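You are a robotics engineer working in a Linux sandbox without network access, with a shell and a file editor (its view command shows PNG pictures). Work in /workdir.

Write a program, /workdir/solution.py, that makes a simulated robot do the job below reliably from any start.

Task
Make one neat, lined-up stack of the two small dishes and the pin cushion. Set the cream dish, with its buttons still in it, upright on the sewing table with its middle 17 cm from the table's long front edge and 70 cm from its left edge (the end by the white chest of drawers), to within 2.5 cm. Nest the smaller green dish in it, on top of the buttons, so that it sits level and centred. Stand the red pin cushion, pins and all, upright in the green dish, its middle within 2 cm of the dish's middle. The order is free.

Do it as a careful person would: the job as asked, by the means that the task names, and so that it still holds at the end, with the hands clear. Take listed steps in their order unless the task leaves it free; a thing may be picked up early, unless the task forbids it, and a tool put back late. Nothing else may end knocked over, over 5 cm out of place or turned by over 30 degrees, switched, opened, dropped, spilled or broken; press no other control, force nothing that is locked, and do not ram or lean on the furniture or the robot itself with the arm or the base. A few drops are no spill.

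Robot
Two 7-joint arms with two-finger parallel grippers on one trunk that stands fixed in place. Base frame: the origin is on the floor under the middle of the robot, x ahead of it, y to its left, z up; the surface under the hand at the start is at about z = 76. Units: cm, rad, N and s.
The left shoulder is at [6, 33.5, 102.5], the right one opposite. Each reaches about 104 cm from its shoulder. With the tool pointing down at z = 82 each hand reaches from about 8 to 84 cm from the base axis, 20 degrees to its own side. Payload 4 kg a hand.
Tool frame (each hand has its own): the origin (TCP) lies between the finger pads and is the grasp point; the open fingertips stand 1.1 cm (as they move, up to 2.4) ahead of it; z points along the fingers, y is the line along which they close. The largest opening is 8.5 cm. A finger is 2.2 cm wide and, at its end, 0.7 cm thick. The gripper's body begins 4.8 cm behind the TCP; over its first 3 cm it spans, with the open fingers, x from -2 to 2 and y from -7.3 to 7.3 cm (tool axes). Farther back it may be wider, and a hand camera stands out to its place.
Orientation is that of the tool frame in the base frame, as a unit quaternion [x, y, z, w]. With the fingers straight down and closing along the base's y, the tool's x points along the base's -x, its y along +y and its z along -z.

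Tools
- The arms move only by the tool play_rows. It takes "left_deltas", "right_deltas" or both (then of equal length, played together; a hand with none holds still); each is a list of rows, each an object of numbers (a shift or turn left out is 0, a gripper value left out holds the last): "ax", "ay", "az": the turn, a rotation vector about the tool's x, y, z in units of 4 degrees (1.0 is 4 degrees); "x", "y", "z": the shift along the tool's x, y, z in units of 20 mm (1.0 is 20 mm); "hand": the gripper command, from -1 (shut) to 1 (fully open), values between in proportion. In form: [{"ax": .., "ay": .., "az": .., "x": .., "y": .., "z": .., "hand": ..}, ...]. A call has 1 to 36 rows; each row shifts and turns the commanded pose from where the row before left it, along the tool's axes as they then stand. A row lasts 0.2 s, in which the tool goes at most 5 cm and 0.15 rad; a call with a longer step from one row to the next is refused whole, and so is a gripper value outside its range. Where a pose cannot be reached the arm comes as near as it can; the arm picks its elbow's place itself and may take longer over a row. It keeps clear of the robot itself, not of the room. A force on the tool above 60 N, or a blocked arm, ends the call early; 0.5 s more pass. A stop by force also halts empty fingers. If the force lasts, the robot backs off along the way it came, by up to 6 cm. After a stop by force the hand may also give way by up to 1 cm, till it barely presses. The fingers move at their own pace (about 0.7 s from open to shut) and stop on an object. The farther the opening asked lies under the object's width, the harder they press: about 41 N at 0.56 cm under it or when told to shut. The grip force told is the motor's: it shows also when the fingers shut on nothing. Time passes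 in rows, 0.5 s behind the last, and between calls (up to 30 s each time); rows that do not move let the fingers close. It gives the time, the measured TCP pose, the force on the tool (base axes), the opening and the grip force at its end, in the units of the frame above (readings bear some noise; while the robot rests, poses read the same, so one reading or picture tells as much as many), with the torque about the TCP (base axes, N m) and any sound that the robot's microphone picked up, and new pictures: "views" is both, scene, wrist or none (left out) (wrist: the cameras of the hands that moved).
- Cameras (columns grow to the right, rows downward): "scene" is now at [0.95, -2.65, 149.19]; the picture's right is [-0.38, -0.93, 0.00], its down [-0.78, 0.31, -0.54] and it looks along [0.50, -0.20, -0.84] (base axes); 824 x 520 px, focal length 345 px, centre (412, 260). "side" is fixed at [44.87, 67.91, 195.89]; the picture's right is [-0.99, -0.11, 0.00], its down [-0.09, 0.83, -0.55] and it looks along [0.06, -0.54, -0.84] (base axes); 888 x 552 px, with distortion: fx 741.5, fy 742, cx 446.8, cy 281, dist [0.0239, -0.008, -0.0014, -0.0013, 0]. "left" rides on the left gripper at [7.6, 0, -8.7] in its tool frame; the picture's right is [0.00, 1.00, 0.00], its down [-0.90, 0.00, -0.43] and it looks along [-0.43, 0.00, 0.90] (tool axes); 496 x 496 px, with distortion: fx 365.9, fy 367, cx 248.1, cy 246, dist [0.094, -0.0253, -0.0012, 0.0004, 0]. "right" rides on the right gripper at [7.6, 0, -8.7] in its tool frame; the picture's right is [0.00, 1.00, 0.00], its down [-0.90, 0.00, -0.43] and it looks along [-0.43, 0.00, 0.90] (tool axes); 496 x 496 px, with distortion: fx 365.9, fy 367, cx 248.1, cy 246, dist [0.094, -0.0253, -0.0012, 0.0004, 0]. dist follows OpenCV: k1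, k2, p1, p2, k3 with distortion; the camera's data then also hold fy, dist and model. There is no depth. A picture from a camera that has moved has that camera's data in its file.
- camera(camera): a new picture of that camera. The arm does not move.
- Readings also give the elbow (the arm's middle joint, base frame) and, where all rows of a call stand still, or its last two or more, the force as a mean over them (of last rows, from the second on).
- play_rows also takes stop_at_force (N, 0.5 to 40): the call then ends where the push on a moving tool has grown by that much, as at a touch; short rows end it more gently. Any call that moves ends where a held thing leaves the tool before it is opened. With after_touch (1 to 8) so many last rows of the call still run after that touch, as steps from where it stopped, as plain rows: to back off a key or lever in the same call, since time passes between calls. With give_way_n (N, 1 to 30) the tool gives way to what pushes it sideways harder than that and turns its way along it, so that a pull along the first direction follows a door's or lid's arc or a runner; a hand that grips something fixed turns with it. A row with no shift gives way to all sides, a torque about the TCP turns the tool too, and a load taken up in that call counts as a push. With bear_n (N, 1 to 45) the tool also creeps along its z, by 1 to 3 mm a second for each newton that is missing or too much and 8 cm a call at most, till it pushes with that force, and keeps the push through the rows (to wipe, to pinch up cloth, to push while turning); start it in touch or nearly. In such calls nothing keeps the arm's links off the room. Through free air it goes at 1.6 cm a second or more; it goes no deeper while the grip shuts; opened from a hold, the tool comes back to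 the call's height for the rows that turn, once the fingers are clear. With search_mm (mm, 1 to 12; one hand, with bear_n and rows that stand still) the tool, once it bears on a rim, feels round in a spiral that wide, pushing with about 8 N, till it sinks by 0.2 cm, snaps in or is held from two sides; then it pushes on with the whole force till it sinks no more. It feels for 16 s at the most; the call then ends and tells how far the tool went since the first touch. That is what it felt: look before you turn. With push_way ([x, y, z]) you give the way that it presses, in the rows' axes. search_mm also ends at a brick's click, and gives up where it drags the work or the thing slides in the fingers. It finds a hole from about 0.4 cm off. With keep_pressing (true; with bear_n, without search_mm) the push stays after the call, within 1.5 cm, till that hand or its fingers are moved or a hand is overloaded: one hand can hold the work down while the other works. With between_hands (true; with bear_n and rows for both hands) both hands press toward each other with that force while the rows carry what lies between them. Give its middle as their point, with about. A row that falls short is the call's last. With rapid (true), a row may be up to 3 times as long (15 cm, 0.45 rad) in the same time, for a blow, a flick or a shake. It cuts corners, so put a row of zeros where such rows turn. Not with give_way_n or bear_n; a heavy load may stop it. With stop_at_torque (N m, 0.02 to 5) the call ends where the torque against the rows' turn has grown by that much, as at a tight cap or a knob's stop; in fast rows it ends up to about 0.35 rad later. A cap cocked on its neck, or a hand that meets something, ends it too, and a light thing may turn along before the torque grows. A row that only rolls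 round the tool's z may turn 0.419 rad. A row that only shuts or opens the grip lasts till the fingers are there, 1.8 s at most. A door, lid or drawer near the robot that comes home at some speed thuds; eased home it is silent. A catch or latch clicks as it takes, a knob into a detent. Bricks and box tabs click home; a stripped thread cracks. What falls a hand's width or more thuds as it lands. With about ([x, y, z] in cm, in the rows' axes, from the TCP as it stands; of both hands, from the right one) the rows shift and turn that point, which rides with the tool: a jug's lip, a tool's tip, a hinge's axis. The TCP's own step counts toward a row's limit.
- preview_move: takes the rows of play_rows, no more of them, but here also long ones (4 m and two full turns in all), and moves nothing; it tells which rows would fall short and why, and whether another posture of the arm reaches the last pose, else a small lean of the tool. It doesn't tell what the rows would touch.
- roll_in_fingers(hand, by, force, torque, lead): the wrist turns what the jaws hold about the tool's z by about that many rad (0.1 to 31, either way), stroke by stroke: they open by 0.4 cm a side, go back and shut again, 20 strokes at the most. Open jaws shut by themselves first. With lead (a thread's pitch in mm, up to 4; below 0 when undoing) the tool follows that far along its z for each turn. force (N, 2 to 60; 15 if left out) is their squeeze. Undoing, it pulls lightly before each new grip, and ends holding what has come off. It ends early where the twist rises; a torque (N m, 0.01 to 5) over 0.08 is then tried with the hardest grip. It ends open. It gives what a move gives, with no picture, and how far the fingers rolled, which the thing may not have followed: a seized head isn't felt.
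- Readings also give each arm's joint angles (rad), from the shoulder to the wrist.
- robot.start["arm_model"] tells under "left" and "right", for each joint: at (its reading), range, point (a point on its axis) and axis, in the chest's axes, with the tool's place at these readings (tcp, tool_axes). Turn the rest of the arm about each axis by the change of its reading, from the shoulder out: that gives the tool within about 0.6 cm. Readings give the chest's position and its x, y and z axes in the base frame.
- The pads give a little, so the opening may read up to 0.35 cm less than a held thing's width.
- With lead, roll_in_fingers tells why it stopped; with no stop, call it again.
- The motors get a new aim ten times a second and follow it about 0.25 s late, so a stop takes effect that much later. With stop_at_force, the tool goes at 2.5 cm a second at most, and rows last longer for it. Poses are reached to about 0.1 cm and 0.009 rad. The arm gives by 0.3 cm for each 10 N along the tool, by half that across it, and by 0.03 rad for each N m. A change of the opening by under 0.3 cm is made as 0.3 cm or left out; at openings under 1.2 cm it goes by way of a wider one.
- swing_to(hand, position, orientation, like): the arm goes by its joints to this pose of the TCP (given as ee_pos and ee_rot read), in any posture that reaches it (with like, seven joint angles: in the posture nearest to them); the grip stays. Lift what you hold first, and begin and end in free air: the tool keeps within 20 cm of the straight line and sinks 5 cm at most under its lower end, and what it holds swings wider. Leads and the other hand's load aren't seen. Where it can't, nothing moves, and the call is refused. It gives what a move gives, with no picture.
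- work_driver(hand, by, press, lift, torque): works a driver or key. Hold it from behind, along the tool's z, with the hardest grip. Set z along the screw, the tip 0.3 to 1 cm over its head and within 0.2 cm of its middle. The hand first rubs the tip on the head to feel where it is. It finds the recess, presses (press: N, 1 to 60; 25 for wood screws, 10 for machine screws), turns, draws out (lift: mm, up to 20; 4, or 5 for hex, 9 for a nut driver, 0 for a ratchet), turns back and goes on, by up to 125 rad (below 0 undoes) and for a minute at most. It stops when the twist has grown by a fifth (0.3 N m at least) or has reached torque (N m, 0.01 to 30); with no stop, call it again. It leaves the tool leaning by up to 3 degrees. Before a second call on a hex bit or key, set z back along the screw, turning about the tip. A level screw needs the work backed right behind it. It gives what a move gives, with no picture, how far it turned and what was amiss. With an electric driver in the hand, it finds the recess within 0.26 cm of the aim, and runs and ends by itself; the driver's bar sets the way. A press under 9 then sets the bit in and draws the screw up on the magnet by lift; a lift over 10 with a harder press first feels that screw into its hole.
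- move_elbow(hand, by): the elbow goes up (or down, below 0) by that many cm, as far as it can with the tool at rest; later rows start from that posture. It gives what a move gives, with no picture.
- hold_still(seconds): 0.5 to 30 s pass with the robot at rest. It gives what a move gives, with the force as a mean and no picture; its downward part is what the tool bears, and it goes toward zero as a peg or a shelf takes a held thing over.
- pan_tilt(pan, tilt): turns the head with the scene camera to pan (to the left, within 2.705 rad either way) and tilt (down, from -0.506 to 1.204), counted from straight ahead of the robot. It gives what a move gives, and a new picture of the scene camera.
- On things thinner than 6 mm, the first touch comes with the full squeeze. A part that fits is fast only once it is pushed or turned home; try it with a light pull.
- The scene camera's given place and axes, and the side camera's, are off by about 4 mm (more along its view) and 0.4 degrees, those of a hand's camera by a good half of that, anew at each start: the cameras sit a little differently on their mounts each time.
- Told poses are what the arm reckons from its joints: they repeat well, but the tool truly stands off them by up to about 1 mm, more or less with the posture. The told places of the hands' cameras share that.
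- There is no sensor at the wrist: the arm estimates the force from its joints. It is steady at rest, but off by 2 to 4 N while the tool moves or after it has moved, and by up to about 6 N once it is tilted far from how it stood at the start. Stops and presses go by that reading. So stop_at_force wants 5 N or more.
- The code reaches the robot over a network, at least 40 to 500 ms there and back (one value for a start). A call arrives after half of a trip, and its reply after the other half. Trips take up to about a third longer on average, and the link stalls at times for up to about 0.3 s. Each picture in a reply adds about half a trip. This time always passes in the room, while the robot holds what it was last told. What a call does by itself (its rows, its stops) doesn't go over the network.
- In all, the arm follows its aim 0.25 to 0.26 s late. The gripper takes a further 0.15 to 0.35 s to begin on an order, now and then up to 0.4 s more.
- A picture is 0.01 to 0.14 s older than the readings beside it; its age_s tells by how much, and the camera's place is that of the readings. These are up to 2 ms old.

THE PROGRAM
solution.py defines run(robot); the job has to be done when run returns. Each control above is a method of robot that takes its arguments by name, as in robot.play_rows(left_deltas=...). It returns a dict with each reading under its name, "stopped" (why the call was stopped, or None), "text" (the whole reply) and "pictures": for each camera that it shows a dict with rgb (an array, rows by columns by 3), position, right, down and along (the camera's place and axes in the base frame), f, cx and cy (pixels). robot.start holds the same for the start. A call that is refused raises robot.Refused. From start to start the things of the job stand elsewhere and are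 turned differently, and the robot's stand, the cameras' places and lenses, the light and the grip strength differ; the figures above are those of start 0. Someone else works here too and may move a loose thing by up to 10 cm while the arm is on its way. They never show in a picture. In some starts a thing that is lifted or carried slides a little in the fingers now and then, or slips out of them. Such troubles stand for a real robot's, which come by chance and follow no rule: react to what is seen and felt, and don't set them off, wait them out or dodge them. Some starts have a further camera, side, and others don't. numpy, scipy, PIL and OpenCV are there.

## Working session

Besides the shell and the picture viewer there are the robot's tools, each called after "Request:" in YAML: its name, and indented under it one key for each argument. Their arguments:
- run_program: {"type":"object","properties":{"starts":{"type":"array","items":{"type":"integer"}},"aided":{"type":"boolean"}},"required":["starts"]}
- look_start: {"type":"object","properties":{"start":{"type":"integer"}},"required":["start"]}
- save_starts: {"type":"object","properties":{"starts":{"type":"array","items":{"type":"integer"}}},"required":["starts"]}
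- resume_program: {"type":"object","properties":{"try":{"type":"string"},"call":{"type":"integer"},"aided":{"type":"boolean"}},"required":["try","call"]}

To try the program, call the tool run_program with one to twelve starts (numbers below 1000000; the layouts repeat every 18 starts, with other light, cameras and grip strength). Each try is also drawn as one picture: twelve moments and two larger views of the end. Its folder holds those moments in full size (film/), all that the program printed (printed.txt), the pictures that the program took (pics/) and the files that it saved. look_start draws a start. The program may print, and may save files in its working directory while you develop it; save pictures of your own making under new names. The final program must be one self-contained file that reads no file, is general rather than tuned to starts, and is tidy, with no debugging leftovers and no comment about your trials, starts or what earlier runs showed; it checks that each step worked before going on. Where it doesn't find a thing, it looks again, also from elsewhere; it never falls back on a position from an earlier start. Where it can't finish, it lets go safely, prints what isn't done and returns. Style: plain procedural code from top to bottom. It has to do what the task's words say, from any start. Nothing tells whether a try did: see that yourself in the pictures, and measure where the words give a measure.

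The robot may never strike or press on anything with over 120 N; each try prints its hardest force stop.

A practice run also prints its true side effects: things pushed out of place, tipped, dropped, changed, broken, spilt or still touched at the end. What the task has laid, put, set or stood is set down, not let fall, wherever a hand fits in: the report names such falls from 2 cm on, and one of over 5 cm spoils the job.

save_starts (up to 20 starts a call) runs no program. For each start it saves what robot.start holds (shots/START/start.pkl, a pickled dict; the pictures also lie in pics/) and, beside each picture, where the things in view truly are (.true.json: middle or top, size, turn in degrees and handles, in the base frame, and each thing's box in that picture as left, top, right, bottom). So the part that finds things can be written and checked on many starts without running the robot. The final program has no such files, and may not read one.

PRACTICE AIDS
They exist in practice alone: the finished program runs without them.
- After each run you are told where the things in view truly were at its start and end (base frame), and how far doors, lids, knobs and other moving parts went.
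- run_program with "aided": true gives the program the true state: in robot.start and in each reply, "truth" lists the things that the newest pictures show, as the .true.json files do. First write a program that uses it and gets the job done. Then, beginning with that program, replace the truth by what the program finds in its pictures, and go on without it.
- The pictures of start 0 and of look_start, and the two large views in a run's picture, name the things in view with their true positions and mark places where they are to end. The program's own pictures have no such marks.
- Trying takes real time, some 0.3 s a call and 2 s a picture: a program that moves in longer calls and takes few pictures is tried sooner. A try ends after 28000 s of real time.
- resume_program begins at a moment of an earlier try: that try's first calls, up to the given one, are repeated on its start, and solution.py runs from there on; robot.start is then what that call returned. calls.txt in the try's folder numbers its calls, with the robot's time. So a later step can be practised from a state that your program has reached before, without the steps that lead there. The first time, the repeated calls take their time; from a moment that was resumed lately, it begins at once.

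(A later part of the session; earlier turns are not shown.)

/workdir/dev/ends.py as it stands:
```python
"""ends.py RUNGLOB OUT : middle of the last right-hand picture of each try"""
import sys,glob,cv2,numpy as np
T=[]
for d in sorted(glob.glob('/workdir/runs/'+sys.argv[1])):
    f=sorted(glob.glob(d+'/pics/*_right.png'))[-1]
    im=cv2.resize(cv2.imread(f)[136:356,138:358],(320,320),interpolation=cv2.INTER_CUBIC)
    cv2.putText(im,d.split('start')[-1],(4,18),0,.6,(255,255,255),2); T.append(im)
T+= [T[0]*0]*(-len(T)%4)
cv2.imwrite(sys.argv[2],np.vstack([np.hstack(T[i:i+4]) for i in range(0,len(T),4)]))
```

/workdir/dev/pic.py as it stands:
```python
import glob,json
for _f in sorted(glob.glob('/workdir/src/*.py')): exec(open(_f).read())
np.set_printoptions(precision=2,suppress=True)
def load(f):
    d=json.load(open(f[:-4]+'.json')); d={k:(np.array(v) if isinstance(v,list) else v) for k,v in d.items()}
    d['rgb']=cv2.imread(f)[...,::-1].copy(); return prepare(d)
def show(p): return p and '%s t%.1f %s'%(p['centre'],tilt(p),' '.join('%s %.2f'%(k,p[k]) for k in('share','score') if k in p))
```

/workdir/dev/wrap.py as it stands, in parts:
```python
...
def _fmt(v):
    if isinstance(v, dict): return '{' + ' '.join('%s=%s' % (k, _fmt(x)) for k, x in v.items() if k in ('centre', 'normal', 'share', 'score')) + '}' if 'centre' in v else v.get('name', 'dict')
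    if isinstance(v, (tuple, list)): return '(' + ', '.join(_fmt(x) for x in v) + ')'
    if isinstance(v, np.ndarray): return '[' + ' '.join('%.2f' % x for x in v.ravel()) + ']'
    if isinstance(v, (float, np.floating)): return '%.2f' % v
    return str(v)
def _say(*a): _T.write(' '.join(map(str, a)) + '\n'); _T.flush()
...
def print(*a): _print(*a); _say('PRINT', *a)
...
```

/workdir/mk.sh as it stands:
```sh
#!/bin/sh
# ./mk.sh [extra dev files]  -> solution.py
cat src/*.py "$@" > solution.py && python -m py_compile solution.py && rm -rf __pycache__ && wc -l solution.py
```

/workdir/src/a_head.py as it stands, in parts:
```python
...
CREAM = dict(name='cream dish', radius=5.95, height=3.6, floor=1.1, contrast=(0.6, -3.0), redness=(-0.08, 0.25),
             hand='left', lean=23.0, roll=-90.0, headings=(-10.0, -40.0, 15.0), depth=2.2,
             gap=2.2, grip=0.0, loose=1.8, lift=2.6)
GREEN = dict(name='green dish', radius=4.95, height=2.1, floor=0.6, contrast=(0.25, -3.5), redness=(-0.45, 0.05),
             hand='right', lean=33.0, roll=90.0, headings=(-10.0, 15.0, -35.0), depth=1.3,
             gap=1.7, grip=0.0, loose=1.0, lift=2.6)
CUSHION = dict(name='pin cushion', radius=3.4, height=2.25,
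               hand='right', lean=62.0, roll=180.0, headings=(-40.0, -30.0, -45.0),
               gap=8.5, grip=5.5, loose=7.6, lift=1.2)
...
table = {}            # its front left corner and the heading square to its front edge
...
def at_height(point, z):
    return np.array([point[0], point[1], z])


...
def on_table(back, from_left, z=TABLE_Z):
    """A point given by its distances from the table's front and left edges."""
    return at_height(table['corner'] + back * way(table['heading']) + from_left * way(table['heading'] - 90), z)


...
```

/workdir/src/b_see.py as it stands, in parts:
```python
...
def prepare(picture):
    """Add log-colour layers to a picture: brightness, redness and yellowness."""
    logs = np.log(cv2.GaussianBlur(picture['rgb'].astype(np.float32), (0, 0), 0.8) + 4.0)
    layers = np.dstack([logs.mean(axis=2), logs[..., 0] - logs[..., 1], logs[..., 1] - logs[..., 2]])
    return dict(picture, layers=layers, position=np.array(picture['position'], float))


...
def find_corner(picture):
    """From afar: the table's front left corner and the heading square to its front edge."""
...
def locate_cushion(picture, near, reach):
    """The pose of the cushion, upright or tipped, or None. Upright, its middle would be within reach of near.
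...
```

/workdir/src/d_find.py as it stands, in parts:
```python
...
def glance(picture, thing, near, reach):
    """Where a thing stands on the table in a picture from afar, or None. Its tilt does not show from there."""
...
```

```bash
cd /workdir; cat > dev/t_marg.py <<'E'
exec(open('/workdir/dev/pic.py').read())
import pickle,os,re
rec=[]
_bo=best_offset
def best_offset(e,o):
    r=_bo(e,o); rec.append(r[1]); return r
_sc=search_cushion; sc=[]
def search_cushion(p,m,n,r,s):
    x=_sc(p,m,n,r,s)
    if s==0.1: sc.append(x['score'])
    return x
A=[]
for d in sorted(glob.glob('runs/024_*')+glob.glob('runs/027_*')):
    S=sorted(glob.glob(d+'/pics/*_scene.png')); P=[load(f) for f in S if not os.path.basename(f).startswith('000')]
    rec.clear(); table['corner'],table['heading']=find_corner(P[1]); front,left=max(rec[:-1]),rec[-1]
    p=P[3]; W=(on_table(38.,70.),(34.,50.))
    c=glance(p,CREAM,*W); g=glance(p,GREEN,*W); sc.clear(); k=glance(P[-2] if d[-2:]=='44' else P[-2],CUSHION,*W)
    A.append([front,left,c['share'] if c else 0,g['share'] if g else 0,sc[0],sc[1]-sc[0]])
A=np.array(A); print('front(.3) left(.55) cream(.6) green(.6) cushion(.2) aslant-upright\n',np.sort(A,0)[:3],'\n',A.max(0))
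R={r[2]:r for r in pickle.load(open('dev/surv_rows.pkl','rb'))}; B=[]
for name,p,near,T in pickle.load(open('dev/surveys.pkl','rb')):
    r=R.get(name)
    if not r or not r[1] or (T and (T['pin cushion'] is None or T['pin cushion']['tilt']>10)): continue
    sc.clear(); locate_cushion(prepare(p),at_height(near,79.95),0.); B.append([sc[0],sc[1]-sc[0]])
B=np.array(B); print('upright on stack: score(.2), aslant-upright(<.05)',len(B),B.min(0),np.sort(B[:,1])[-5:])
E
time python dev/t_marg.py
```

```text
front(.3) left(.55) cream(.6) green(.6) cushion(.2) aslant-upright
 [[ 0.86  0.97  0.65  0.78  0.19 -0.02]
 [ 0.88  0.98  0.78  0.86  0.24  0.01]
 [ 0.89  0.98  0.81  0.86  0.29  0.04]] 
 [1.   1.   1.   1.   0.46 0.14]
upright on stack: score(.2), aslant-upright(<.05) 75 [ 0.29 -0.12] [-0.06 -0.06 -0.06 -0.05 -0.04]
real	0m32.776s
user	0m30.695s
sys	0m1.070s
```

```bash
cd /workdir; cat > dev/blind2.py <<'E'


_gl = glance
def glance(picture, thing, near, reach):
    r = _gl(picture, thing, near, reach)
    if isinstance(reach, tuple):
        _say('      glance', thing['name'], _fmt(r))
        return None
    return r
E
./mk.sh dev/wrap.py dev/blind2.py
```

```text
1197 solution.py
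```

Request:
run_program:
  starts: [42,49]
  aided: true

```text
start 42: the program ran to its end; ended at 254 s after 179 calls; force stops 0; side effects: none; picture: runs/029_start42/film.png
truly, at the start (base frame, cm): button dish middle [85.7, 16.6, 77.8], turned -97.0 degrees; sewing table top [43.5, -45.0, 76.0], turned -90.0 degrees; pin dish middle [79.2, -23.7, 77.1], turned 79.0 degrees; pin cushion middle [91.4, -28.5, 78.3], turned -90.0 degrees; fabric offcut middle [64.5, 17.2, 76.1], its own corners [[59.7, 18.2, 76.1], [60.1, 15.8, 76.1], [69.3, 16.3, 76.1], [68.8, 18.8, 76.1]], 100% lying open; fabric offcut middle [64.4, 21.1, 76.1], its own corners [[60.0, 23.3, 76.1], [59.8, 20.8, 76.1], [68.8, 19.0, 76.1], [69.0, 21.5, 76.1]], 100% lying open; jersey swatch middle [64.0, 9.4, 76.0], its own corners [[57.5, 13.5, 76.0], [57.9, 5.0, 76.0], [70.4, 5.3, 76.0], [70.0, 13.8, 76.0]], 100% lying open; tailors chalk middle [75.2, 14.6, 76.3], turned -60.0 degrees; woven swatch middle [64.5, -1.6, 76.1], its own corners [[58.6, 3.3, 76.1], [57.9, -5.1, 76.1], [70.3, -6.5, 76.1], [71.0, 1.9, 76.1]], 100% lying open; needle air button middle [79.6, -39.0, 98.3], slid to -0.0 (shut 0.0, open 0.3); tailors chalk middle [75.3, 8.5, 76.3], turned -90.0 degrees; woven swatch middle [64.0, -13.1, 76.1], its own corners [[57.4, -9.1, 76.1], [58.0, -17.6, 76.1], [70.5, -17.0, 76.1], [69.9, -8.6, 76.1]], 100% lying open; foot pressure dial middle [85.8, -34.3, 101.8], turned to -0.0 degrees (shut -60.0, open 60.0); red tension dial middle [79.0, -52.2, 102.6], turned to -0.0 degrees (shut -60.0, open 60.0); button middle [83.4, 16.1, 76.9], turned 103.0 degrees; striped fabric middle [71.7, 43.6, 77.3], its own corners [[59.3, 58.1, 77.3], [59.7,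 30.7, 77.5], [82.4, 29.9, 77.3], [82.1, 57.3, 77.3]], 100% lying open
truly, at the end (base frame, cm): button dish middle [48.2, -5.3, 77.8], turned -174.0 degrees; sewing table top [43.5, -45.0, 76.0], turned -90.0 degrees; pin dish middle [48.0, -5.2, 78.2], turned 174.0 degrees; pin cushion middle [48.0, -5.7, 80.0], turned 37.0 degrees
truly, parts that move: needle air button slides from 0 (shut) to 3 (open) mm: -0 at the start, -0 to -0 on the way, -0 at the end; foot pressure dial turns from -60 (shut) to 60 (open) degrees: -0 at the start, -0 to -0 on the way, -0 at the end; red tension dial turns from -60 (shut) to 60 (open) degrees: -0 at the start, -0 to -0 on the way, -0 at the end; needle bar slides from 0 (shut) to 25 (open) mm: 0 at the start, 0 to 0 on the way, 0 at the end; green tension dial turns from -60 (shut) to 60 (open) degrees: -0 at the start, -0 to -0 on the way, -0 at the end; feed dog slides from -3 (shut) to 3 (open) mm: 0 at the start, 0 to 0 on the way, 0 at the end; yellow tension dial turns from -60 (shut) to 60 (open) degrees: -0 at the start, -0 to -0 on the way, -0 at the end; presser foot slides from -1 (shut) to 5 (open) mm: -0 at the start, -0 to -0 on the way, -0 at the end
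Done. Off their places: the cream dish 0.7 cm, the green dish 0.1 cm, the pin cushion 0.5 cm.

start 49: the program ran to its end; ended at 273 s after 177 calls; force stops 0; side effects: none; picture: runs/029_start49/film.png
truly, at the start (base frame, cm): button dish middle [81.0, 24.0, 77.8], turned -90.0 degrees; sewing table top [38.5, -35.0, 76.0], turned -90.0 degrees; pin dish middle [72.6, -11.3, 77.1], turned 1.0 degrees; pin cushion middle [86.4, -18.5, 78.3], turned -90.0 degrees; needle air button middle [74.6, -29.0, 98.3], slid to -0.0 (shut 0.0, open 0.3); foot pressure dial middle [80.8, -24.3, 101.8], turned to -0.0 degrees (shut -60.0, open 60.0); red tension dial middle [74.0, -42.2, 102.6], turned to -0.0 degrees (shut -60.0, open 60.0); woven swatch middle [59.0, -3.1, 76.1], its own corners [[52.4, 0.9, 76.1], [53.0, -7.6, 76.1], [65.5, -7.0, 76.1], [64.9, 1.4, 76.1]], 100% lying open; green tension dial middle [74.0, -44.9, 102.6], turned to -0.0 degrees (shut -60.0, open 60.0); needle bar middle [77.1, -33.8, 92.7], slid to 0.0 (shut 0.0, open 2.5); pink thread middle [81.7, -34.5, 107.5]; yellow tension dial middle [74.0, -47.5, 102.6], turned to -0.0 degrees (shut -60.0, open 60.0); feed dog middle [77.0, -33.5, 86.9], slid to 0.0 (shut -0.3, open 0.3)
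truly, at the end (base frame, cm): button dish middle [43.5, 4.7, 77.8], turned -167.0 degrees; sewing table top [38.5, -35.0, 76.0], turned -90.0 degrees; pin dish middle [43.7, 4.6, 78.2], turned 94.0 degrees; pin cushion middle [43.8, 5.4, 80.0], turned 35.0 degrees; pedal middle [59.2, -65.0, 79.7], turned to -0.0 degrees (shut 0.0, open 12.0)
truly, parts that move: needle air button slides from 0 (shut) to 3 (open) mm: -0 at the start, -0 to -0 on the way, -0 at the end; foot pressure dial turns from -60 (shut) to 60 (open) degrees: -0 at the start, -0 to -0 on the way, -0 at the end; red tension dial turns from -60 (shut) to 60 (open) degrees: -0 at the start, -0 to -0 on the way, -0 at the end; green tension dial turns from -60 (shut) to 60 (open) degrees: -0 at the start, -0 to -0 on the way, -0 at the end; needle bar slides from 0 (shut) to 25 (open) mm: 0 at the start, 0 to 0 on the way, 0 at the end; yellow tension dial turns from -60 (shut) to 60 (open) degrees: -0 at the start, -0 to -0 on the way, -0 at the end; feed dog slides from -3 (shut) to 3 (open) mm: 0 at the start, 0 to 0 on the way, 0 at the end; pedal turns from 0 (shut) to 12 (open) degrees: -0 at the start, -0 to -0 on the way, -0 at the end
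Done. Off their places: the cream dish 0.5 cm, the green dish 0.3 cm, the pin cushion 1.0 cm.
```

```bash
cd /workdir; ./mk.sh; awk 'length>120' solution.py; grep -c "truth\|open(\|pickle\|injected\|_say" solution.py; cp solution.py dev/solution_030.py
```

```text
1142 solution.py
0
```

Request:
run_program:
  starts: [54,55,56,57,58,59,60,61,62,63,64,65]

```text
start 54: the program ran to its end; ended at 239 s after 141 calls; force stops 0; side effects: none; picture: runs/030_start54/film.png
truly, at the start (base frame, cm): button dish middle [76.0, 19.0, 77.8], turned -90.0 degrees; sewing table top [33.5, -40.0, 76.0], turned -90.0 degrees; pin dish middle [67.9, -17.4, 77.1], turned 172.0 degrees; pin cushion middle [81.4, -23.5, 78.3], turned -90.0 degrees; needle air button middle [69.6, -34.0, 98.3], slid to -0.0 (shut 0.0, open 0.3); foot pressure dial middle [75.8, -29.3, 101.8], turned to -0.0 degrees (shut -60.0, open 60.0); red tension dial middle [69.0, -47.2, 102.6], turned to -0.0 degrees (shut -60.0, open 60.0); pink thread middle [76.7, -39.5, 107.5]; woven swatch middle [54.0, -8.1, 76.1], its own corners [[47.4, -4.1, 76.1], [48.0, -12.6, 76.1], [60.5, -12.0, 76.1], [59.9, -3.6, 76.1]], 100% lying open; feed dog middle [72.0, -38.5, 86.9], slid to 0.0 (shut -0.3, open 0.3); presser foot middle [73.8, -38.6, 88.7], slid to -0.0 (shut -0.1, open 0.5); green tension dial middle [69.0, -49.9, 102.6], turned to -0.0 degrees (shut -60.0, open 60.0); yellow tension dial middle [69.0, -52.5, 102.6], turned to -0.0 degrees (shut -60.0, open 60.0); striped fabric middle [61.7, 48.6, 77.3], its own corners [[49.3, 63.1, 77.3], [49.7, 35.7, 77.5], [72.4, 34.9, 77.3], [72.1, 62.3, 77.3]], 100% lying open; button pin middle [79.2, -23.7, 80.4], turned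 -103.0 degrees; wool pressing mat top [61.5, 49.0, 77.2], turned -90.0 degrees
truly, at the end (base frame, cm): button dish middle [38.4, 0.1, 77.8], turned -168.0 degrees; sewing table top [33.5, -40.0, 76.0], turned -90.0 degrees; pin dish middle [38.2, -0.1, 78.2], turned -91.0 degrees; pin cushion middle [38.3, 0.1, 80.0], turned 35.0 degrees; green tension dial middle [69.0, -49.9, 102.6], turned to -0.0 degrees (shut -60.0, open 60.0); yellow tension dial middle [69.0, -52.5, 102.6], turned to -0.0 degrees (shut -60.0, open 60.0); red tension dial middle [69.0, -47.2, 102.6], turned to -0.0 degrees (shut -60.0, open 60.0); blue tension dial middle [69.0, -55.1, 102.6], turned to -0.0 degrees (shut -60.0, open 60.0); pedal middle [54.2, -70.0, 79.7], turned to -0.0 degrees (shut 0.0, open 12.0); front cover middle [61.7, -53.0, 78.6], turned to 90.0 degrees (shut 0.0, open 90.0)
truly, parts that move: needle air button slides from 0 (shut) to 3 (open) mm: -0 at the start, -0 to -0 on the way, -0 at the end; foot pressure dial turns from -60 (shut) to 60 (open) degrees: -0 at the start, -0 to -0 on the way, -0 at the end; red tension dial turns from -60 (shut) to 60 (open) degrees: -0 at the start, -0 to -0 on the way, -0 at the end; feed dog slides from -3 (shut) to 3 (open) mm: 0 at the start, 0 to 0 on the way, 0 at the end; presser foot slides from -1 (shut) to 5 (open) mm: -0 at the start, -0 to -0 on the way, -0 at the end; green tension dial turns from -60 (shut) to 60 (open) degrees: -0 at the start, -0 to -0 on the way, -0 at the end; yellow tension dial turns from -60 (shut) to 60 (open) degrees: -0 at the start, -0 to -0 on the way, -0 at the end; tweezer leg turns from 0 (shut) to 5 (open) degrees: -0 at the start, -0 to -0 on the way, -0 at the end
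Done. Off their places: the cream dish 0.2 cm, the green dish 0.2 cm, the pin cushion 0.7 cm.

start 55: the program ran to its end; ended at 239 s after 143 calls; force stops 0; side effects: none; picture: runs/030_start55/film.png
truly, at the start (base frame, cm): button dish middle [76.0, 19.0, 77.8], turned -90.0 degrees; sewing table top [33.5, -40.0, 76.0], turned -90.0 degrees; pin dish middle [69.4, -18.6, 77.1], turned -175.0 degrees; pin cushion middle [81.4, -23.5, 78.3], turned -90.0 degrees; foot pressure dial middle [75.8, -29.3, 101.8], turned to -0.0 degrees (shut -60.0, open 60.0); needle bar middle [72.1, -38.8, 92.7], slid to 0.0 (shut 0.0, open 2.5); red tension dial middle [69.0, -47.2, 102.6], turned to -0.0 degrees (shut -60.0, open 60.0); feed dog middle [72.0, -38.5, 86.9], slid to 0.0 (shut -0.3, open 0.3); woven swatch middle [54.0, -8.1, 76.1], its own corners [[47.4, -4.1, 76.1], [48.0, -12.6, 76.1], [60.5, -12.0, 76.1], [59.9, -3.6, 76.1]], 100% lying open; presser foot middle [73.8, -38.6, 88.7], slid to -0.0 (shut -0.1, open 0.5); pink thread middle [76.7, -39.5, 107.5]; green tension dial middle [69.0, -49.9, 102.6], turned to -0.0 degrees (shut -60.0, open 60.0); yellow tension dial middle [69.0, -52.5, 102.6], turned to -0.0 degrees (shut -60.0, open 60.0); white thread tail middle [77.9, -36.0, 87.2]; button pin middle [79.2, -23.7, 80.4], turned -103.0 degrees; blue tension dial middle [69.0, -55.1, 102.6], turned to -0.0 degrees (shut -60.0, open 60.0)
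truly, at the end (base frame, cm): button dish middle [38.2, -0.4, 77.8], turned -165.0 degrees; sewing table top [33.5, -40.0, 76.0], turned -90.0 degrees; pin dish middle [38.3, -0.4, 78.2], turned -79.0 degrees; pin cushion middle [37.9, -0.9, 80.0], turned 37.0 degrees; green tension dial middle [69.0, -49.9, 102.6], turned to -0.0 degrees (shut -60.0, open 60.0); yellow tension dial middle [69.0, -52.5, 102.6], turned to -0.0 degrees (shut -60.0, open 60.0); red tension dial middle [69.0, -47.2, 102.6], turned to -0.0 degrees (shut -60.0, open 60.0); blue tension dial middle [69.0, -55.1, 102.6], turned to -0.0 degrees (shut -60.0, open 60.0); pedal middle [54.2, -70.0, 79.7], turned to -0.0 degrees (shut 0.0, open 12.0); front cover middle [61.7, -53.0, 78.6], turned to 90.0 degrees (shut 0.0, open 90.0)
truly, parts that move: foot pressure dial turns from -60 (shut) to 60 (open) degrees: -0 at the start, -0 to -0 on the way, -0 at the end; needle bar slides from 0 (shut) to 25 (open) mm: 0 at the start, 0 to 0 on the way, 0 at the end; red tension dial turns from -60 (shut) to 60 (open) degrees: -0 at the start, -0 to -0 on the way, -0 at the end; feed dog slides from -3 (shut) to 3 (open) mm: 0 at the start, 0 to 0 on the way, 0 at the end; presser foot slides from -1 (shut) to 5 (open) mm: -0 at the start, -0 to -0 on the way, -0 at the end; green tension dial turns from -60 (shut) to 60 (open) degrees: -0 at the start, -0 to -0 on the way, -0 at the end; yellow tension dial turns from -60 (shut) to 60 (open) degrees: -0 at the start, -0 to -0 on the way, -0 at the end; blue tension dial turns from -60 (shut) to 60 (open) degrees: -0 at the start, -0 to -0 on the way, -0 at the end
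Done. Off their places: the cream dish 0.4 cm, the green dish 0.2 cm, the pin cushion 0.5 cm.

start 56: the program ran to its end; ended at 229 s after 150 calls; force stops 0; side effects: none; picture: runs/030_start56/film.png
truly, at the start (base frame, cm): button dish middle [86.0, 14.0, 77.8], turned -90.0 degrees; sewing table top [43.5, -45.0, 76.0], turned -90.0 degrees; pin dish middle [78.3, -20.8, 77.1], turned 97.0 degrees; pin cushion middle [91.4, -28.5, 78.3], turned -90.0 degrees; fabric offcut middle [64.5, 17.2, 76.1], its own corners [[59.7, 18.2, 76.1], [60.1, 15.8, 76.1], [69.3, 16.3, 76.1], [68.8, 18.8, 76.1]], 100% lying open; fabric offcut middle [64.4, 21.1, 76.1], its own corners [[60.0, 23.3, 76.1], [59.8, 20.8, 76.1], [68.8, 19.0, 76.1], [69.0, 21.5, 76.1]], 100% lying open; jersey swatch middle [64.0, 9.4, 76.0], its own corners [[57.5, 13.5, 76.0], [57.9, 5.0, 76.0], [70.4, 5.3, 76.0], [70.0, 13.8, 76.0]], 100% lying open; woven swatch middle [64.5, -1.6, 76.1], its own corners [[58.6, 3.3, 76.1], [57.9, -5.1, 76.1], [70.3, -6.5, 76.1], [71.0, 1.9, 76.1]], 100% lying open; woven swatch middle [64.0, -13.1, 76.1], its own corners [[57.4, -9.1, 76.1], [58.0, -17.6, 76.1], [70.5, -17.0, 76.1], [69.9, -8.6, 76.1]], 100% lying open; tailors chalk middle [75.2, 14.6, 76.3], turned -60.0 degrees; tailors chalk middle [75.3, 8.5, 76.3], turned -90.0 degrees; foot pressure dial middle [85.8, -34.3, 101.8], turned to -0.0 degrees (shut -60.0, open 60.0); red tension dial middle [79.0, -52.2, 102.6], turned to -0.0 degrees (shut -60.0, open 60.0); tweezers middle [73.8, -7.0, 76.4], turned -90.0 degrees; tweezer leg middle [73.2, -6.2, 76.4], turned to -0.0 degrees (shut 0.0, open 5.0); button middle [83.8, 13.3, 76.9], turned 110.0 degrees
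truly, at the end (base frame, cm): button dish middle [48.3, -5.1, 77.8], turned -168.0 degrees; sewing table top [43.5, -45.0, 76.0], turned -90.0 degrees; pin dish middle [48.5, -5.0, 78.2], turned -167.0 degrees; pin cushion middle [48.4, -5.0, 80.0], turned 37.0 degrees
truly, parts that move: foot pressure dial turns from -60 (shut) to 60 (open) degrees: -0 at the start, -0 to -0 on the way, -0 at the end; red tension dial turns from -60 (shut) to 60 (open) degrees: -0 at the start, -0 to -0 on the way, -0 at the end; tweezer leg turns from 0 (shut) to 5 (open) degrees: -0 at the start, -0 to -0 on the way, -0 at the end; feed dog slides from -3 (shut) to 3 (open) mm: 0 at the start, 0 to 0 on the way, 0 at the end; green tension dial turns from -60 (shut) to 60 (open) degrees: -0 at the start, -0 to -0 on the way, -0 at the end; presser foot slides from -1 (shut) to 5 (open) mm: -0 at the start, -0 to -0 on the way, -0 at the end; yellow tension dial turns from -60 (shut) to 60 (open) degrees: -0 at the start, -0 to -0 on the way, -0 at the end; needle air button slides from 0 (shut) to 3 (open) mm: -0 at the start, -0 to -0 on the way, -0 at the end
Done. Off their places: the cream dish 0.3 cm, the green dish 0.3 cm, the pin cushion 0.2 cm.

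start 57: the program ran to its end; ended at 218 s after 140 calls; force stops 0; side effects: none; picture: runs/030_start57/film.png
truly, at the start (base frame, cm): button dish middle [86.0, 14.0, 77.8], turned -90.0 degrees; sewing table top [43.5, -45.0, 76.0], turned -90.0 degrees; pin dish middle [79.0, -24.0, 77.1], turned 155.0 degrees; pin cushion middle [91.4, -28.5, 78.3], turned -90.0 degrees; needle air button middle [79.6, -39.0, 98.3], slid to -0.0 (shut 0.0, open 0.3); woven swatch middle [64.0, -13.1, 76.1], its own corners [[57.4, -9.1, 76.1], [58.0, -17.6, 76.1], [70.5, -17.0, 76.1], [69.9, -8.6, 76.1]], 100% lying open; foot pressure dial middle [85.8, -34.3, 101.8], turned to -0.0 degrees (shut -60.0, open 60.0); red tension dial middle [79.0, -52.2, 102.6], turned to -0.0 degrees (shut -60.0, open 60.0); needle bar middle [82.1, -43.8, 92.7], slid to 0.0 (shut 0.0, open 2.5); green tension dial middle [79.0, -54.9, 102.6], turned to -0.0 degrees (shut -60.0, open 60.0); woven swatch middle [64.5, -1.6, 76.1], its own corners [[58.6, 3.3, 76.1], [57.9, -5.1, 76.1], [70.3, -6.5, 76.1], [71.0, 1.9, 76.1]], 100% lying open; pink thread middle [86.7, -44.5, 107.5]; feed dog middle [82.0, -43.5, 86.9], slid to 0.0 (shut -0.3, open 0.3); presser foot middle [83.8, -43.6, 88.7], slid to -0.0 (shut -0.1, open 0.5); yellow tension dial middle [79.0, -57.5, 102.6], turned to -0.0 degrees (shut -60.0, open 60.0); tweezer leg middle [73.2, -6.2, 76.4], turned to -0.0 degrees (shut 0.0, open 5.0)
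truly, at the end (base frame, cm): button dish middle [48.6, -5.3, 77.8], turned -168.0 degrees; sewing table top [43.5, -45.0, 76.0], turned -90.0 degrees; pin dish middle [48.7, -5.6, 78.2], turned -118.0 degrees; pin cushion middle [48.7, -5.8, 80.0], turned 37.0 degrees
truly, parts that move: needle air button slides from 0 (shut) to 3 (open) mm: -0 at the start, -0 to -0 on the way, -0 at the end; foot pressure dial turns from -60 (shut) to 60 (open) degrees: -0 at the start, -0 to -0 on the way, -0 at the end; red tension dial turns from -60 (shut) to 60 (open) degrees: -0 at the start, -0 to -0 on the way, -0 at the end; needle bar slides from 0 (shut) to 25 (open) mm: 0 at the start, 0 to 0 on the way, 0 at the end; green tension dial turns from -60 (shut) to 60 (open) degrees: -0 at the start, -0 to -0 on the way, -0 at the end; feed dog slides from -3 (shut) to 3 (open) mm: 0 at the start, 0 to 0 on the way, 0 at the end; presser foot slides from -1 (shut) to 5 (open) mm: -0 at the start, -0 to -0 on the way, -0 at the end; yellow tension dial turns from -60 (shut) to 60 (open) degrees: -0 at the start, -0 to -0 on the way, -0 at the end
Done. Off their places: the cream dish 0.7 cm, the green dish 0.3 cm, the pin cushion 0.3 cm.

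start 58: the program ran to its end; ended at 282 s after 142 calls; force stops 0; side effects: none; picture: runs/030_start58/film.png
truly, at the start (base frame, cm): button dish middle [76.0, 19.0, 77.8], turned -90.0 degrees; sewing table top [33.5, -40.0, 76.0], turned -90.0 degrees; pin dish middle [67.5, -21.2, 77.1], turned -166.0 degrees; pin cushion middle [81.4, -23.5, 78.3], turned -90.0 degrees; needle air button middle [69.6, -34.0, 98.3], slid to -0.0 (shut 0.0, open 0.3); woven swatch middle [54.0, -8.1, 76.1], its own corners [[47.4, -4.1, 76.1], [48.0, -12.6, 76.1], [60.5, -12.0, 76.1], [59.9, -3.6, 76.1]], 100% lying open; foot pressure dial middle [75.8, -29.3, 101.8], turned to -0.0 degrees (shut -60.0, open 60.0); needle bar middle [72.1, -38.8, 92.7], slid to 0.0 (shut 0.0, open 2.5); red tension dial middle [69.0, -47.2, 102.6], turned to -0.0 degrees (shut -60.0, open 60.0); pink thread middle [76.7, -39.5, 107.5]; woven swatch middle [54.5, 3.4, 76.1], its own corners [[48.6, 8.3, 76.1], [47.9, -0.1, 76.1], [60.3, -1.5, 76.1], [61.0, 6.9, 76.1]], 100% lying open; green tension dial middle [69.0, -49.9, 102.6], turned to -0.0 degrees (shut -60.0, open 60.0); feed dog middle [72.0, -38.5, 86.9], slid to 0.0 (shut -0.3, open 0.3); presser foot middle [73.8, -38.6, 88.7], slid to -0.0 (shut -0.1, open 0.5); tweezer leg middle [63.2, -1.2, 76.4], turned to -0.0 degrees (shut 0.0, open 5.0); tweezers middle [63.8, -2.0, 76.4], turned -90.0 degrees
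truly, at the end (base frame, cm): button dish middle [38.0, 0.1, 77.8], turned -164.0 degrees; sewing table top [33.5, -40.0, 76.0], turned -90.0 degrees; pin dish middle [38.0, 0.0, 78.2], turned -64.0 degrees; pin cushion middle [37.9, 0.5, 80.0], turned 35.0 degrees; green tension dial middle [69.0, -49.9, 102.6], turned to -0.0 degrees (shut -60.0, open 60.0); yellow tension dial middle [69.0, -52.5, 102.6], turned to -0.0 degrees (shut -60.0, open 60.0); red tension dial middle [69.0, -47.2, 102.6], turned to -0.0 degrees (shut -60.0, open 60.0); blue tension dial middle [69.0, -55.1, 102.6], turned to -0.0 degrees (shut -60.0, open 60.0); pedal middle [54.2, -70.0, 79.7], turned to -0.0 degrees (shut 0.0, open 12.0); front cover middle [61.7, -53.0, 78.6], turned to 90.0 degrees (shut 0.0, open 90.0)
truly, parts that move: needle air button slides from 0 (shut) to 3 (open) mm: -0 at the start, -0 to -0 on the way, -0 at the end; foot pressure dial turns from -60 (shut) to 60 (open) degrees: -0 at the start, -0 to -0 on the way, -0 at the end; needle bar slides from 0 (shut) to 25 (open) mm: 0 at the start, 0 to 0 on the way, 0 at the end; red tension dial turns from -60 (shut) to 60 (open) degrees: -0 at the start, -0 to -0 on the way, -0 at the end; green tension dial turns from -60 (shut) to 60 (open) degrees: -0 at the start, -0 to -0 on the way, -0 at the end; feed dog slides from -3 (shut) to 3 (open) mm: 0 at the start, 0 to 0 on the way, 0 at the end; presser foot slides from -1 (shut) to 5 (open) mm: -0 at the start, -0 to -0 on the way, -0 at the end; tweezer leg turns from 0 (shut) to 5 (open) degrees: -0 at the start, -0 to -0 on the way, -0 at the end
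Done. Off their places: the cream dish 0.4 cm, the green dish 0.1 cm, the pin cushion 0.6 cm.

start 59: the program ran to its end; ended at 298 s after 163 calls; force stops 0; side effects: none; picture: runs/030_start59/film.png
truly, at the start (base frame, cm): button dish middle [86.0, 19.0, 77.8], turned -90.0 degrees; sewing table top [43.5, -40.0, 76.0], turned -90.0 degrees; pin dish middle [77.6, -17.0, 77.1], turned 57.0 degrees; pin cushion middle [91.4, -23.5, 78.3], turned -90.0 degrees; needle air button middle [79.6, -34.0, 98.3], slid to -0.0 (shut 0.0, open 0.3); woven swatch middle [64.0, -8.1, 76.1], its own corners [[57.4, -4.1, 76.1], [58.0, -12.6, 76.1], [70.5, -12.0, 76.1], [69.9, -3.6, 76.1]], 100% lying open
truly, at the end (base frame, cm): button dish middle [47.9, -0.7, 77.8], turned 163.0 degrees; sewing table top [43.5, -40.0, 76.0], turned -90.0 degrees; pin dish middle [47.7, -0.7, 78.2], turned 150.0 degrees; pin cushion middle [47.6, -0.3, 80.0], turned 37.0 degrees
truly, parts that move: needle air button slides from 0 (shut) to 3 (open) mm: -0 at the start, -0 to -0 on the way, -0 at the end; tweezer leg turns from 0 (shut) to 5 (open) degrees: -0 at the start, -0 to -0 on the way, -0 at the end; foot pressure dial turns from -60 (shut) to 60 (open) degrees: -0 at the start, -0 to -0 on the way, -0 at the end
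The cream dish has slipped out of the fingers.
Done. Off their places: the cream dish 0.4 cm, the green dish 0.1 cm, the pin cushion 0.4 cm.

start 60: the program ran to its end; ended at 256 s after 144 calls; force stops 0; side effects: none; picture: runs/030_start60/film.png
truly, at the start (base frame, cm): button dish middle [85.7, 16.6, 77.8], turned -97.0 degrees; sewing table top [43.5, -45.0, 76.0], turned -90.0 degrees; pin dish middle [79.2, -23.7, 77.1], turned 79.0 degrees; pin cushion middle [91.4, -28.5, 78.3], turned -90.0 degrees; striped fabric middle [71.7, 43.6, 77.3], its own corners [[59.3, 58.1, 77.3], [59.7, 30.7, 77.5], [82.4, 29.9, 77.3], [82.1, 57.3, 77.3]], 100% lying open; wool pressing mat top [71.5, 44.0, 77.2], turned -90.0 degrees; woven swatch middle [64.0, -13.1, 76.1], its own corners [[57.4, -9.1, 76.1], [58.0, -17.6, 76.1], [70.5, -17.0, 76.1], [69.9, -8.6, 76.1]], 100% lying open; needle air button middle [79.6, -39.0, 98.3], slid to -0.0 (shut 0.0, open 0.3)
truly, at the end (base frame, cm): button dish middle [48.0, -5.4, 77.8], turned -174.0 degrees; sewing table top [43.5, -45.0, 76.0], turned -90.0 degrees; pin dish middle [48.2, -5.4, 78.2], turned 173.0 degrees; pin cushion middle [48.5, -5.6, 80.0], turned 31.0 degrees
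truly, parts that move: needle air button slides from 0 (shut) to 3 (open) mm: -0 at the start, -0 to -0 on the way, -0 at the end; tweezer leg turns from 0 (shut) to 5 (open) degrees: -0 at the start, -0 to -0 on the way, -0 at the end; foot pressure dial turns from -60 (shut) to 60 (open) degrees: -0 at the start, -0 to -0 on the way, -0 at the end; needle bar slides from 0 (shut) to 25 (open) mm: 0 at the start, 0 to 0 on the way, 0 at the end; presser foot slides from -1 (shut) to 5 (open) mm: -0 at the start, -0 to -0 on the way, -0 at the end
Done. Off their places: the cream dish 0.5 cm, the green dish 0.3 cm, the pin cushion 0.6 cm.

start 61: the program ran to its end; ended at 238 s after 142 calls; force stops 0; side effects: none; picture: runs/030_start61/film.png
truly, at the start (base frame, cm): button dish middle [74.9, 26.1, 77.8], turned -88.0 degrees; sewing table top [33.5, -35.0, 76.0], turned -90.0 degrees; pin dish middle [69.5, -7.8, 77.1], turned -90.0 degrees; pin cushion middle [81.4, -18.5, 78.3], turned -90.0 degrees; fabric offcut middle [54.5, 27.2, 76.1], its own corners [[49.7, 28.2, 76.1], [50.1, 25.8, 76.1], [59.3, 26.3, 76.1], [58.8, 28.8, 76.1]], 100% lying open; jersey swatch middle [54.0, 19.4, 76.0], its own corners [[47.5, 23.5, 76.0], [47.9, 15.0, 76.0], [60.4, 15.3, 76.0], [60.0, 23.8, 76.0]], 100% lying open; fabric offcut middle [54.4, 31.1, 76.1], its own corners [[50.0, 33.3, 76.1], [49.8, 30.8, 76.1], [58.8, 29.0, 76.1], [59.0, 31.5, 76.1]], 100% lying open; tailors chalk middle [65.3, 24.6, 76.3], turned -60.0 degrees; woven swatch middle [54.5, 8.4, 76.1], its own corners [[48.6, 13.3, 76.1], [47.9, 4.9, 76.1], [60.3, 3.5, 76.1], [61.0, 11.9, 76.1]], 100% lying open; tailors chalk middle [65.3, 18.5, 76.3], turned -90.0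 degrees; foot pressure dial middle [75.8, -24.3, 101.8], turned to -0.0 degrees (shut -60.0, open 60.0); woven swatch middle [54.0, -3.1, 76.1], its own corners [[47.4, 0.9, 76.1], [48.0, -7.6, 76.1], [60.5, -7.0, 76.1], [59.9, 1.4, 76.1]], 100% lying open; button middle [72.7, 25.3, 76.9], turned 112.0 degrees; tweezers middle [63.8, 3.0, 76.4], turned -90.0 degrees; red tension dial middle [69.0, -42.2, 102.6], turned to -0.0 degrees (shut -60.0, open 60.0); needle bar middle [72.1, -33.8, 92.7], slid to 0.0 (shut 0.0, open 2.5)
truly, at the end (base frame, cm): button dish middle [38.2, 5.0, 77.8], turned -162.0 degrees; sewing table top [33.5, -35.0, 76.0], turned -90.0 degrees; pin dish middle [38.1, 4.9, 78.2], turned 6.0 degrees; pin cushion middle [37.8, 5.0, 80.0], turned 40.0 degrees; blue tension dial middle [69.0, -50.1, 102.6], turned to -0.0 degrees (shut -60.0, open 60.0); pedal middle [54.2, -65.0, 79.7], turned to -0.0 degrees (shut 0.0, open 12.0); yellow tension dial middle [69.0, -47.5, 102.6], turned to -0.0 degrees (shut -60.0, open 60.0); green tension dial middle [69.0, -44.9, 102.6], turned to -0.0 degrees (shut -60.0, open 60.0); red tension dial middle [69.0, -42.2, 102.6], turned to -0.0 degrees (shut -60.0, open 60.0); foot control middle [54.2, -65.0, 76.9], turned -90.0 degrees; front cover middle [61.7, -48.0, 78.6], turned to 90.0 degrees (shut 0.0, open 90.0)
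truly, parts that move: foot pressure dial turns from -60 (shut) to 60 (open) degrees: -0 at the start, -0 to -0 on the way, -0 at the end; red tension dial turns from -60 (shut) to 60 (open) degrees: -0 at the start, -0 to -0 on the way, -0 at the end; needle bar slides from 0 (shut) to 25 (open) mm: 0 at the start, 0 to 0 on the way, 0 at the end; green tension dial turns from -60 (shut) to 60 (open) degrees: -0 at the start, -0 to -0 on the way, -0 at the end; feed dog slides from -3 (shut) to 3 (open) mm: 0 at the start, 0 to 0 on the way, 0 at the end; presser foot slides from -1 (shut) to 5 (open) mm: -0 at the start, -0 to -0 on the way, -0 at the end; yellow tension dial turns from -60 (shut) to 60 (open) degrees: -0 at the start, -0 to -0 on the way, -0 at the end; blue tension dial turns from -60 (shut) to 60 (open) degrees: -0 at the start, -0 to -0 on the way, -0 at the end
Done. Off their places: the cream dish 0.5 cm, the green dish 0.0 cm, the pin cushion 0.1 cm.

start 62: the program ran to its end; ended at 229 s after 142 calls; force stops 0; side effects: none; picture: runs/030_start62/film.png
truly, at the start (base frame, cm): button dish middle [76.0, 24.0, 77.8], turned -90.0 degrees; sewing table top [33.5, -35.0, 76.0], turned -90.0 degrees; pin dish middle [67.9, -11.1, 77.1], turned 69.0 degrees; pin cushion middle [81.4, -18.5, 78.3], turned -90.0 degrees; foot pressure dial middle [75.8, -24.3, 101.8], turned to -0.0 degrees (shut -60.0, open 60.0); red tension dial middle [69.0, -42.2, 102.6], turned to -0.0 degrees (shut -60.0, open 60.0); needle bar middle [72.1, -33.8, 92.7], slid to 0.0 (shut 0.0, open 2.5); green tension dial middle [69.0, -44.9, 102.6], turned to -0.0 degrees (shut -60.0, open 60.0); pink thread middle [76.7, -34.5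, 107.5]; woven swatch middle [54.0, -3.1, 76.1], its own corners [[47.4, 0.9, 76.1], [48.0, -7.6, 76.1], [60.5, -7.0, 76.1], [59.9, 1.4, 76.1]], 100% lying open; yellow tension dial middle [69.0, -47.5, 102.6], turned to -0.0 degrees (shut -60.0, open 60.0); feed dog middle [72.0, -33.5, 86.9], slid to 0.0 (shut -0.3, open 0.3); presser foot middle [73.8, -33.6, 88.7], slid to -0.0 (shut -0.1, open 0.5); blue tension dial middle [69.0, -50.1, 102.6], turned to -0.0 degrees (shut -60.0, open 60.0); woven swatch middle [54.5, 8.4, 76.1], its own corners [[48.6, 13.3, 76.1], [47.9, 4.9, 76.1], [60.3, 3.5, 76.1], [61.0, 11.9, 76.1]], 100% lying open
truly, at the end (base frame, cm): button dish middle [37.9, 5.0, 77.8], turned -166.0 degrees; sewing table top [33.5, -35.0, 76.0], turned -90.0 degrees; pin dish middle [37.7, 4.8, 78.2], turned 171.0 degrees; pin cushion middle [37.4, 4.9, 80.0], turned 41.0 degrees; blue tension dial middle [69.0, -50.1, 102.6], turned to -0.0 degrees (shut -60.0, open 60.0); pedal middle [54.2, -65.0, 79.7], turned to -0.0 degrees (shut 0.0, open 12.0); yellow tension dial middle [69.0, -47.5, 102.6], turned to -0.0 degrees (shut -60.0, open 60.0); green tension dial middle [69.0, -44.9, 102.6], turned to -0.0 degrees (shut -60.0, open 60.0); red tension dial middle [69.0, -42.2, 102.6], turned to -0.0 degrees (shut -60.0, open 60.0); foot control middle [54.2, -65.0, 76.9], turned -90.0 degrees; front cover middle [61.7, -48.0, 78.6], turned to 90.0 degrees (shut 0.0, open 90.0)
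truly, parts that move: foot pressure dial turns from -60 (shut) to 60 (open) degrees: -0 at the start, -0 to -0 on the way, -0 at the end; red tension dial turns from -60 (shut) to 60 (open) degrees: -0 at the start, -0 to -0 on the way, -0 at the end; needle bar slides from 0 (shut) to 25 (open) mm: 0 at the start, 0 to 0 on the way, 0 at the end; green tension dial turns from -60 (shut) to 60 (open) degrees: -0 at the start, -0 to -0 on the way, -0 at the end; yellow tension dial turns from -60 (shut) to 60 (open) degrees: -0 at the start, -0 to -0 on the way, -0 at the end; feed dog slides from -3 (shut) to 3 (open) mm: 0 at the start, 0 to 0 on the way, 0 at the end; presser foot slides from -1 (shut) to 5 (open) mm: -0 at the start, -0 to -0 on the way, -0 at the end; blue tension dial turns from -60 (shut) to 60 (open) degrees: -0 at the start, -0 to -0 on the way, -0 at the end
Done. Off their places: the cream dish 0.5 cm, the green dish 0.1 cm, the pin cushion 0.2 cm.

start 63: the program ran to its end; ended at 219 s after 143 calls; force stops 0; side effects: none; picture: runs/030_start63/film.png
truly, at the start (base frame, cm): button dish middle [81.0, 19.0, 77.8], turned -90.0 degrees; sewing table top [38.5, -40.0, 76.0], turned -90.0 degrees; pin dish middle [72.9, -16.8, 77.1], turned 137.0 degrees; pin cushion middle [86.4, -23.5, 78.3], turned -90.0 degrees; woven swatch middle [59.0, -8.1, 76.1], its own corners [[52.4, -4.1, 76.1], [53.0, -12.6, 76.1], [65.5, -12.0, 76.1], [64.9, -3.6, 76.1]], 100% lying open; needle air button middle [74.6, -34.0, 98.3], slid to -0.0 (shut 0.0, open 0.3); foot pressure dial middle [80.8, -29.3, 101.8], turned to -0.0 degrees (shut -60.0, open 60.0); woven swatch middle [59.5, 3.4, 76.1], its own corners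 [[53.6, 8.3, 76.1], [52.9, -0.1, 76.1], [65.3, -1.5, 76.1], [66.0, 6.9, 76.1]], 100% lying open; needle bar middle [77.1, -38.8, 92.7], slid to 0.0 (shut 0.0, open 2.5); red tension dial middle [74.0, -47.2, 102.6], turned to -0.0 degrees (shut -60.0, open 60.0); tweezer leg middle [68.2, -1.2, 76.4], turned to -0.0 degrees (shut 0.0, open 5.0); tweezers middle [68.8, -2.0, 76.4], turned -90.0 degrees; pink thread middle [81.7, -39.5, 107.5]
truly, at the end (base frame, cm): button dish middle [43.3, 0.1, 77.8], turned -169.0 degrees; sewing table top [38.5, -40.0, 76.0], turned -90.0 degrees; pin dish middle [43.5, 0.0, 78.2], turned -132.0 degrees; pin cushion middle [43.8, -0.1, 80.0], turned 29.0 degrees
truly, parts that move: needle air button slides from 0 (shut) to 3 (open) mm: -0 at the start, -0 to -0 on the way, -0 at the end; foot pressure dial turns from -60 (shut) to 60 (open) degrees: -0 at the start, -0 to -0 on the way, -0 at the end; needle bar slides from 0 (shut) to 25 (open) mm: 0 at the start, 0 to 0 on the way, 0 at the end; red tension dial turns from -60 (shut) to 60 (open) degrees: -0 at the start, -0 to -0 on the way, -0 at the end; tweezer leg turns from 0 (shut) to 5 (open) degrees: -0 at the start, -0 to -0 on the way, -0 at the end
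Done. Off their places: the cream dish 0.4 cm, the green dish 0.3 cm, the pin cushion 0.7 cm.

start 64: the program ran to its end; ended at 240 s after 140 calls; force stops 0; side effects: none; picture: runs/030_start64/film.png
truly, at the start (base frame, cm): button dish middle [81.0, 14.0, 77.8], turned -90.0 degrees; sewing table top [38.5, -45.0, 76.0], turned -90.0 degrees; pin dish middle [75.8, -20.0, 77.1], turned 3.0 degrees; pin cushion middle [86.4, -28.4, 78.3], turned -90.0 degrees; woven swatch middle [59.0, -13.1, 76.1], its own corners [[52.4, -9.1, 76.1], [53.0, -17.6, 76.1], [65.5, -17.0, 76.1], [64.9, -8.6, 76.1]], 100% lying open; woven swatch middle [59.5, -1.6, 76.1], its own corners [[53.6, 3.3, 76.1], [52.9, -5.1, 76.1], [65.3, -6.5, 76.1], [66.0, 1.9, 76.1]], 100% lying open; foot pressure dial middle [80.8, -34.3, 101.8], turned to -0.0 degrees (shut -60.0, open 60.0)
truly, at the end (base frame, cm): button dish middle [43.1, -4.7, 77.8], turned -162.0 degrees; sewing table top [38.5, -45.0, 76.0], turned -90.0 degrees; pin dish middle [43.3, -4.7, 78.2], turned 98.0 degrees; pin cushion middle [43.2, -4.4, 80.0], turned 36.0 degrees
truly, parts that move: foot pressure dial turns from -60 (shut) to 60 (open) degrees: -0 at the start, -0 to -0 on the way, -0 at the end; tweezer leg turns from 0 (shut) to 5 (open) degrees: -0 at the start, -0 to -0 on the way, -0 at the end; needle air button slides from 0 (shut) to 3 (open) mm: -0 at the start, -0 to -0 on the way, -0 at the end
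Done. Off their places: the cream dish 0.8 cm, the green dish 0.2 cm, the pin cushion 0.5 cm.

start 65: the program ran to its end; ended at 356 s after 169 calls; force stops 0; side effects: none; picture: runs/030_start65/film.png
truly, at the start (base frame, cm): button dish middle [81.0, 19.0, 77.8], turned -90.0 degrees; sewing table top [38.5, -40.0, 76.0], turned -90.0 degrees; pin dish middle [74.3, -17.8, 77.1], turned -110.0 degrees; pin cushion middle [86.4, -23.5, 78.3], turned -90.0 degrees; needle air button middle [74.6, -34.0, 98.3], slid to -0.0 (shut 0.0, open 0.3); red tension dial middle [74.0, -47.2, 102.6], turned to -0.0 degrees (shut -60.0, open 60.0); foot pressure dial middle [80.8, -29.3, 101.8], turned to -0.0 degrees (shut -60.0, open 60.0); needle bar middle [77.1, -38.8, 92.7], slid to 0.0 (shut 0.0, open 2.5); green tension dial middle [74.0, -49.9, 102.6], turned to -0.0 degrees (shut -60.0, open 60.0); woven swatch middle [59.0, -8.1, 76.1], its own corners [[52.4, -4.1, 76.1], [53.0, -12.6, 76.1], [65.5, -12.0, 76.1], [64.9, -3.6, 76.1]], 100% lying open; feed dog middle [77.0, -38.5, 86.9], slid to 0.0 (shut -0.3, open 0.3); pink thread middle [81.7, -39.5, 107.5]; yellow tension dial middle [74.0, -52.5, 102.6], turned to -0.0 degrees (shut -60.0, open 60.0); presser foot middle [78.8, -38.6, 88.7], slid to -0.0 (shut -0.1, open 0.5); blue tension dial middle [74.0, -55.1, 102.6], turned to -0.0 degrees (shut -60.0, open 60.0); white thread tail middle [82.9, -36.0, 87.2]
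truly, at the end (base frame, cm): button dish middle [43.3, 0.2, 77.8], turned -166.0 degrees; sewing table top [38.5, -40.0, 76.0], turned -90.0 degrees; pin dish middle [43.1, 0.0, 78.2], turned -12.0 degrees; pin cushion middle [43.2, -0.3, 80.0], turned 40.0 degrees
truly, parts that move: needle air button slides from 0 (shut) to 3 (open) mm: -0 at the start, -0 to -0 on the way, -0 at the end; red tension dial turns from -60 (shut) to 60 (open) degrees: -0 at the start, -0 to -0 on the way, -0 at the end; foot pressure dial turns from -60 (shut) to 60 (open) degrees: -0 at the start, -0 to -0 on the way, -0 at the end; needle bar slides from 0 (shut) to 25 (open) mm: 0 at the start, 0 to 0 on the way, 0 at the end; green tension dial turns from -60 (shut) to 60 (open) degrees: -0 at the start, -0 to -0 on the way, -0 at the end; feed dog slides from -3 (shut) to 3 (open) mm: 0 at the start, 0 to 0 on the way, 0 at the end; yellow tension dial turns from -60 (shut) to 60 (open) degrees: -0 at the start, -0 to -0 on the way, -0 at the end; presser foot slides from -1 (shut) to 5 (open) mm: -0 at the start, -0 to -0 on the way, -0 at the end
The pin cushion has slipped out of the fingers.
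Done. Off their places: the cream dish 0.2 cm, the green dish 0.2 cm, the pin cushion 0.4 cm.
```

```bash
cd /workdir; python dev/ends.py '030_*' v/ends030.png; cmp solution.py dev/solution_030.py && echo same
```

```text
same
```

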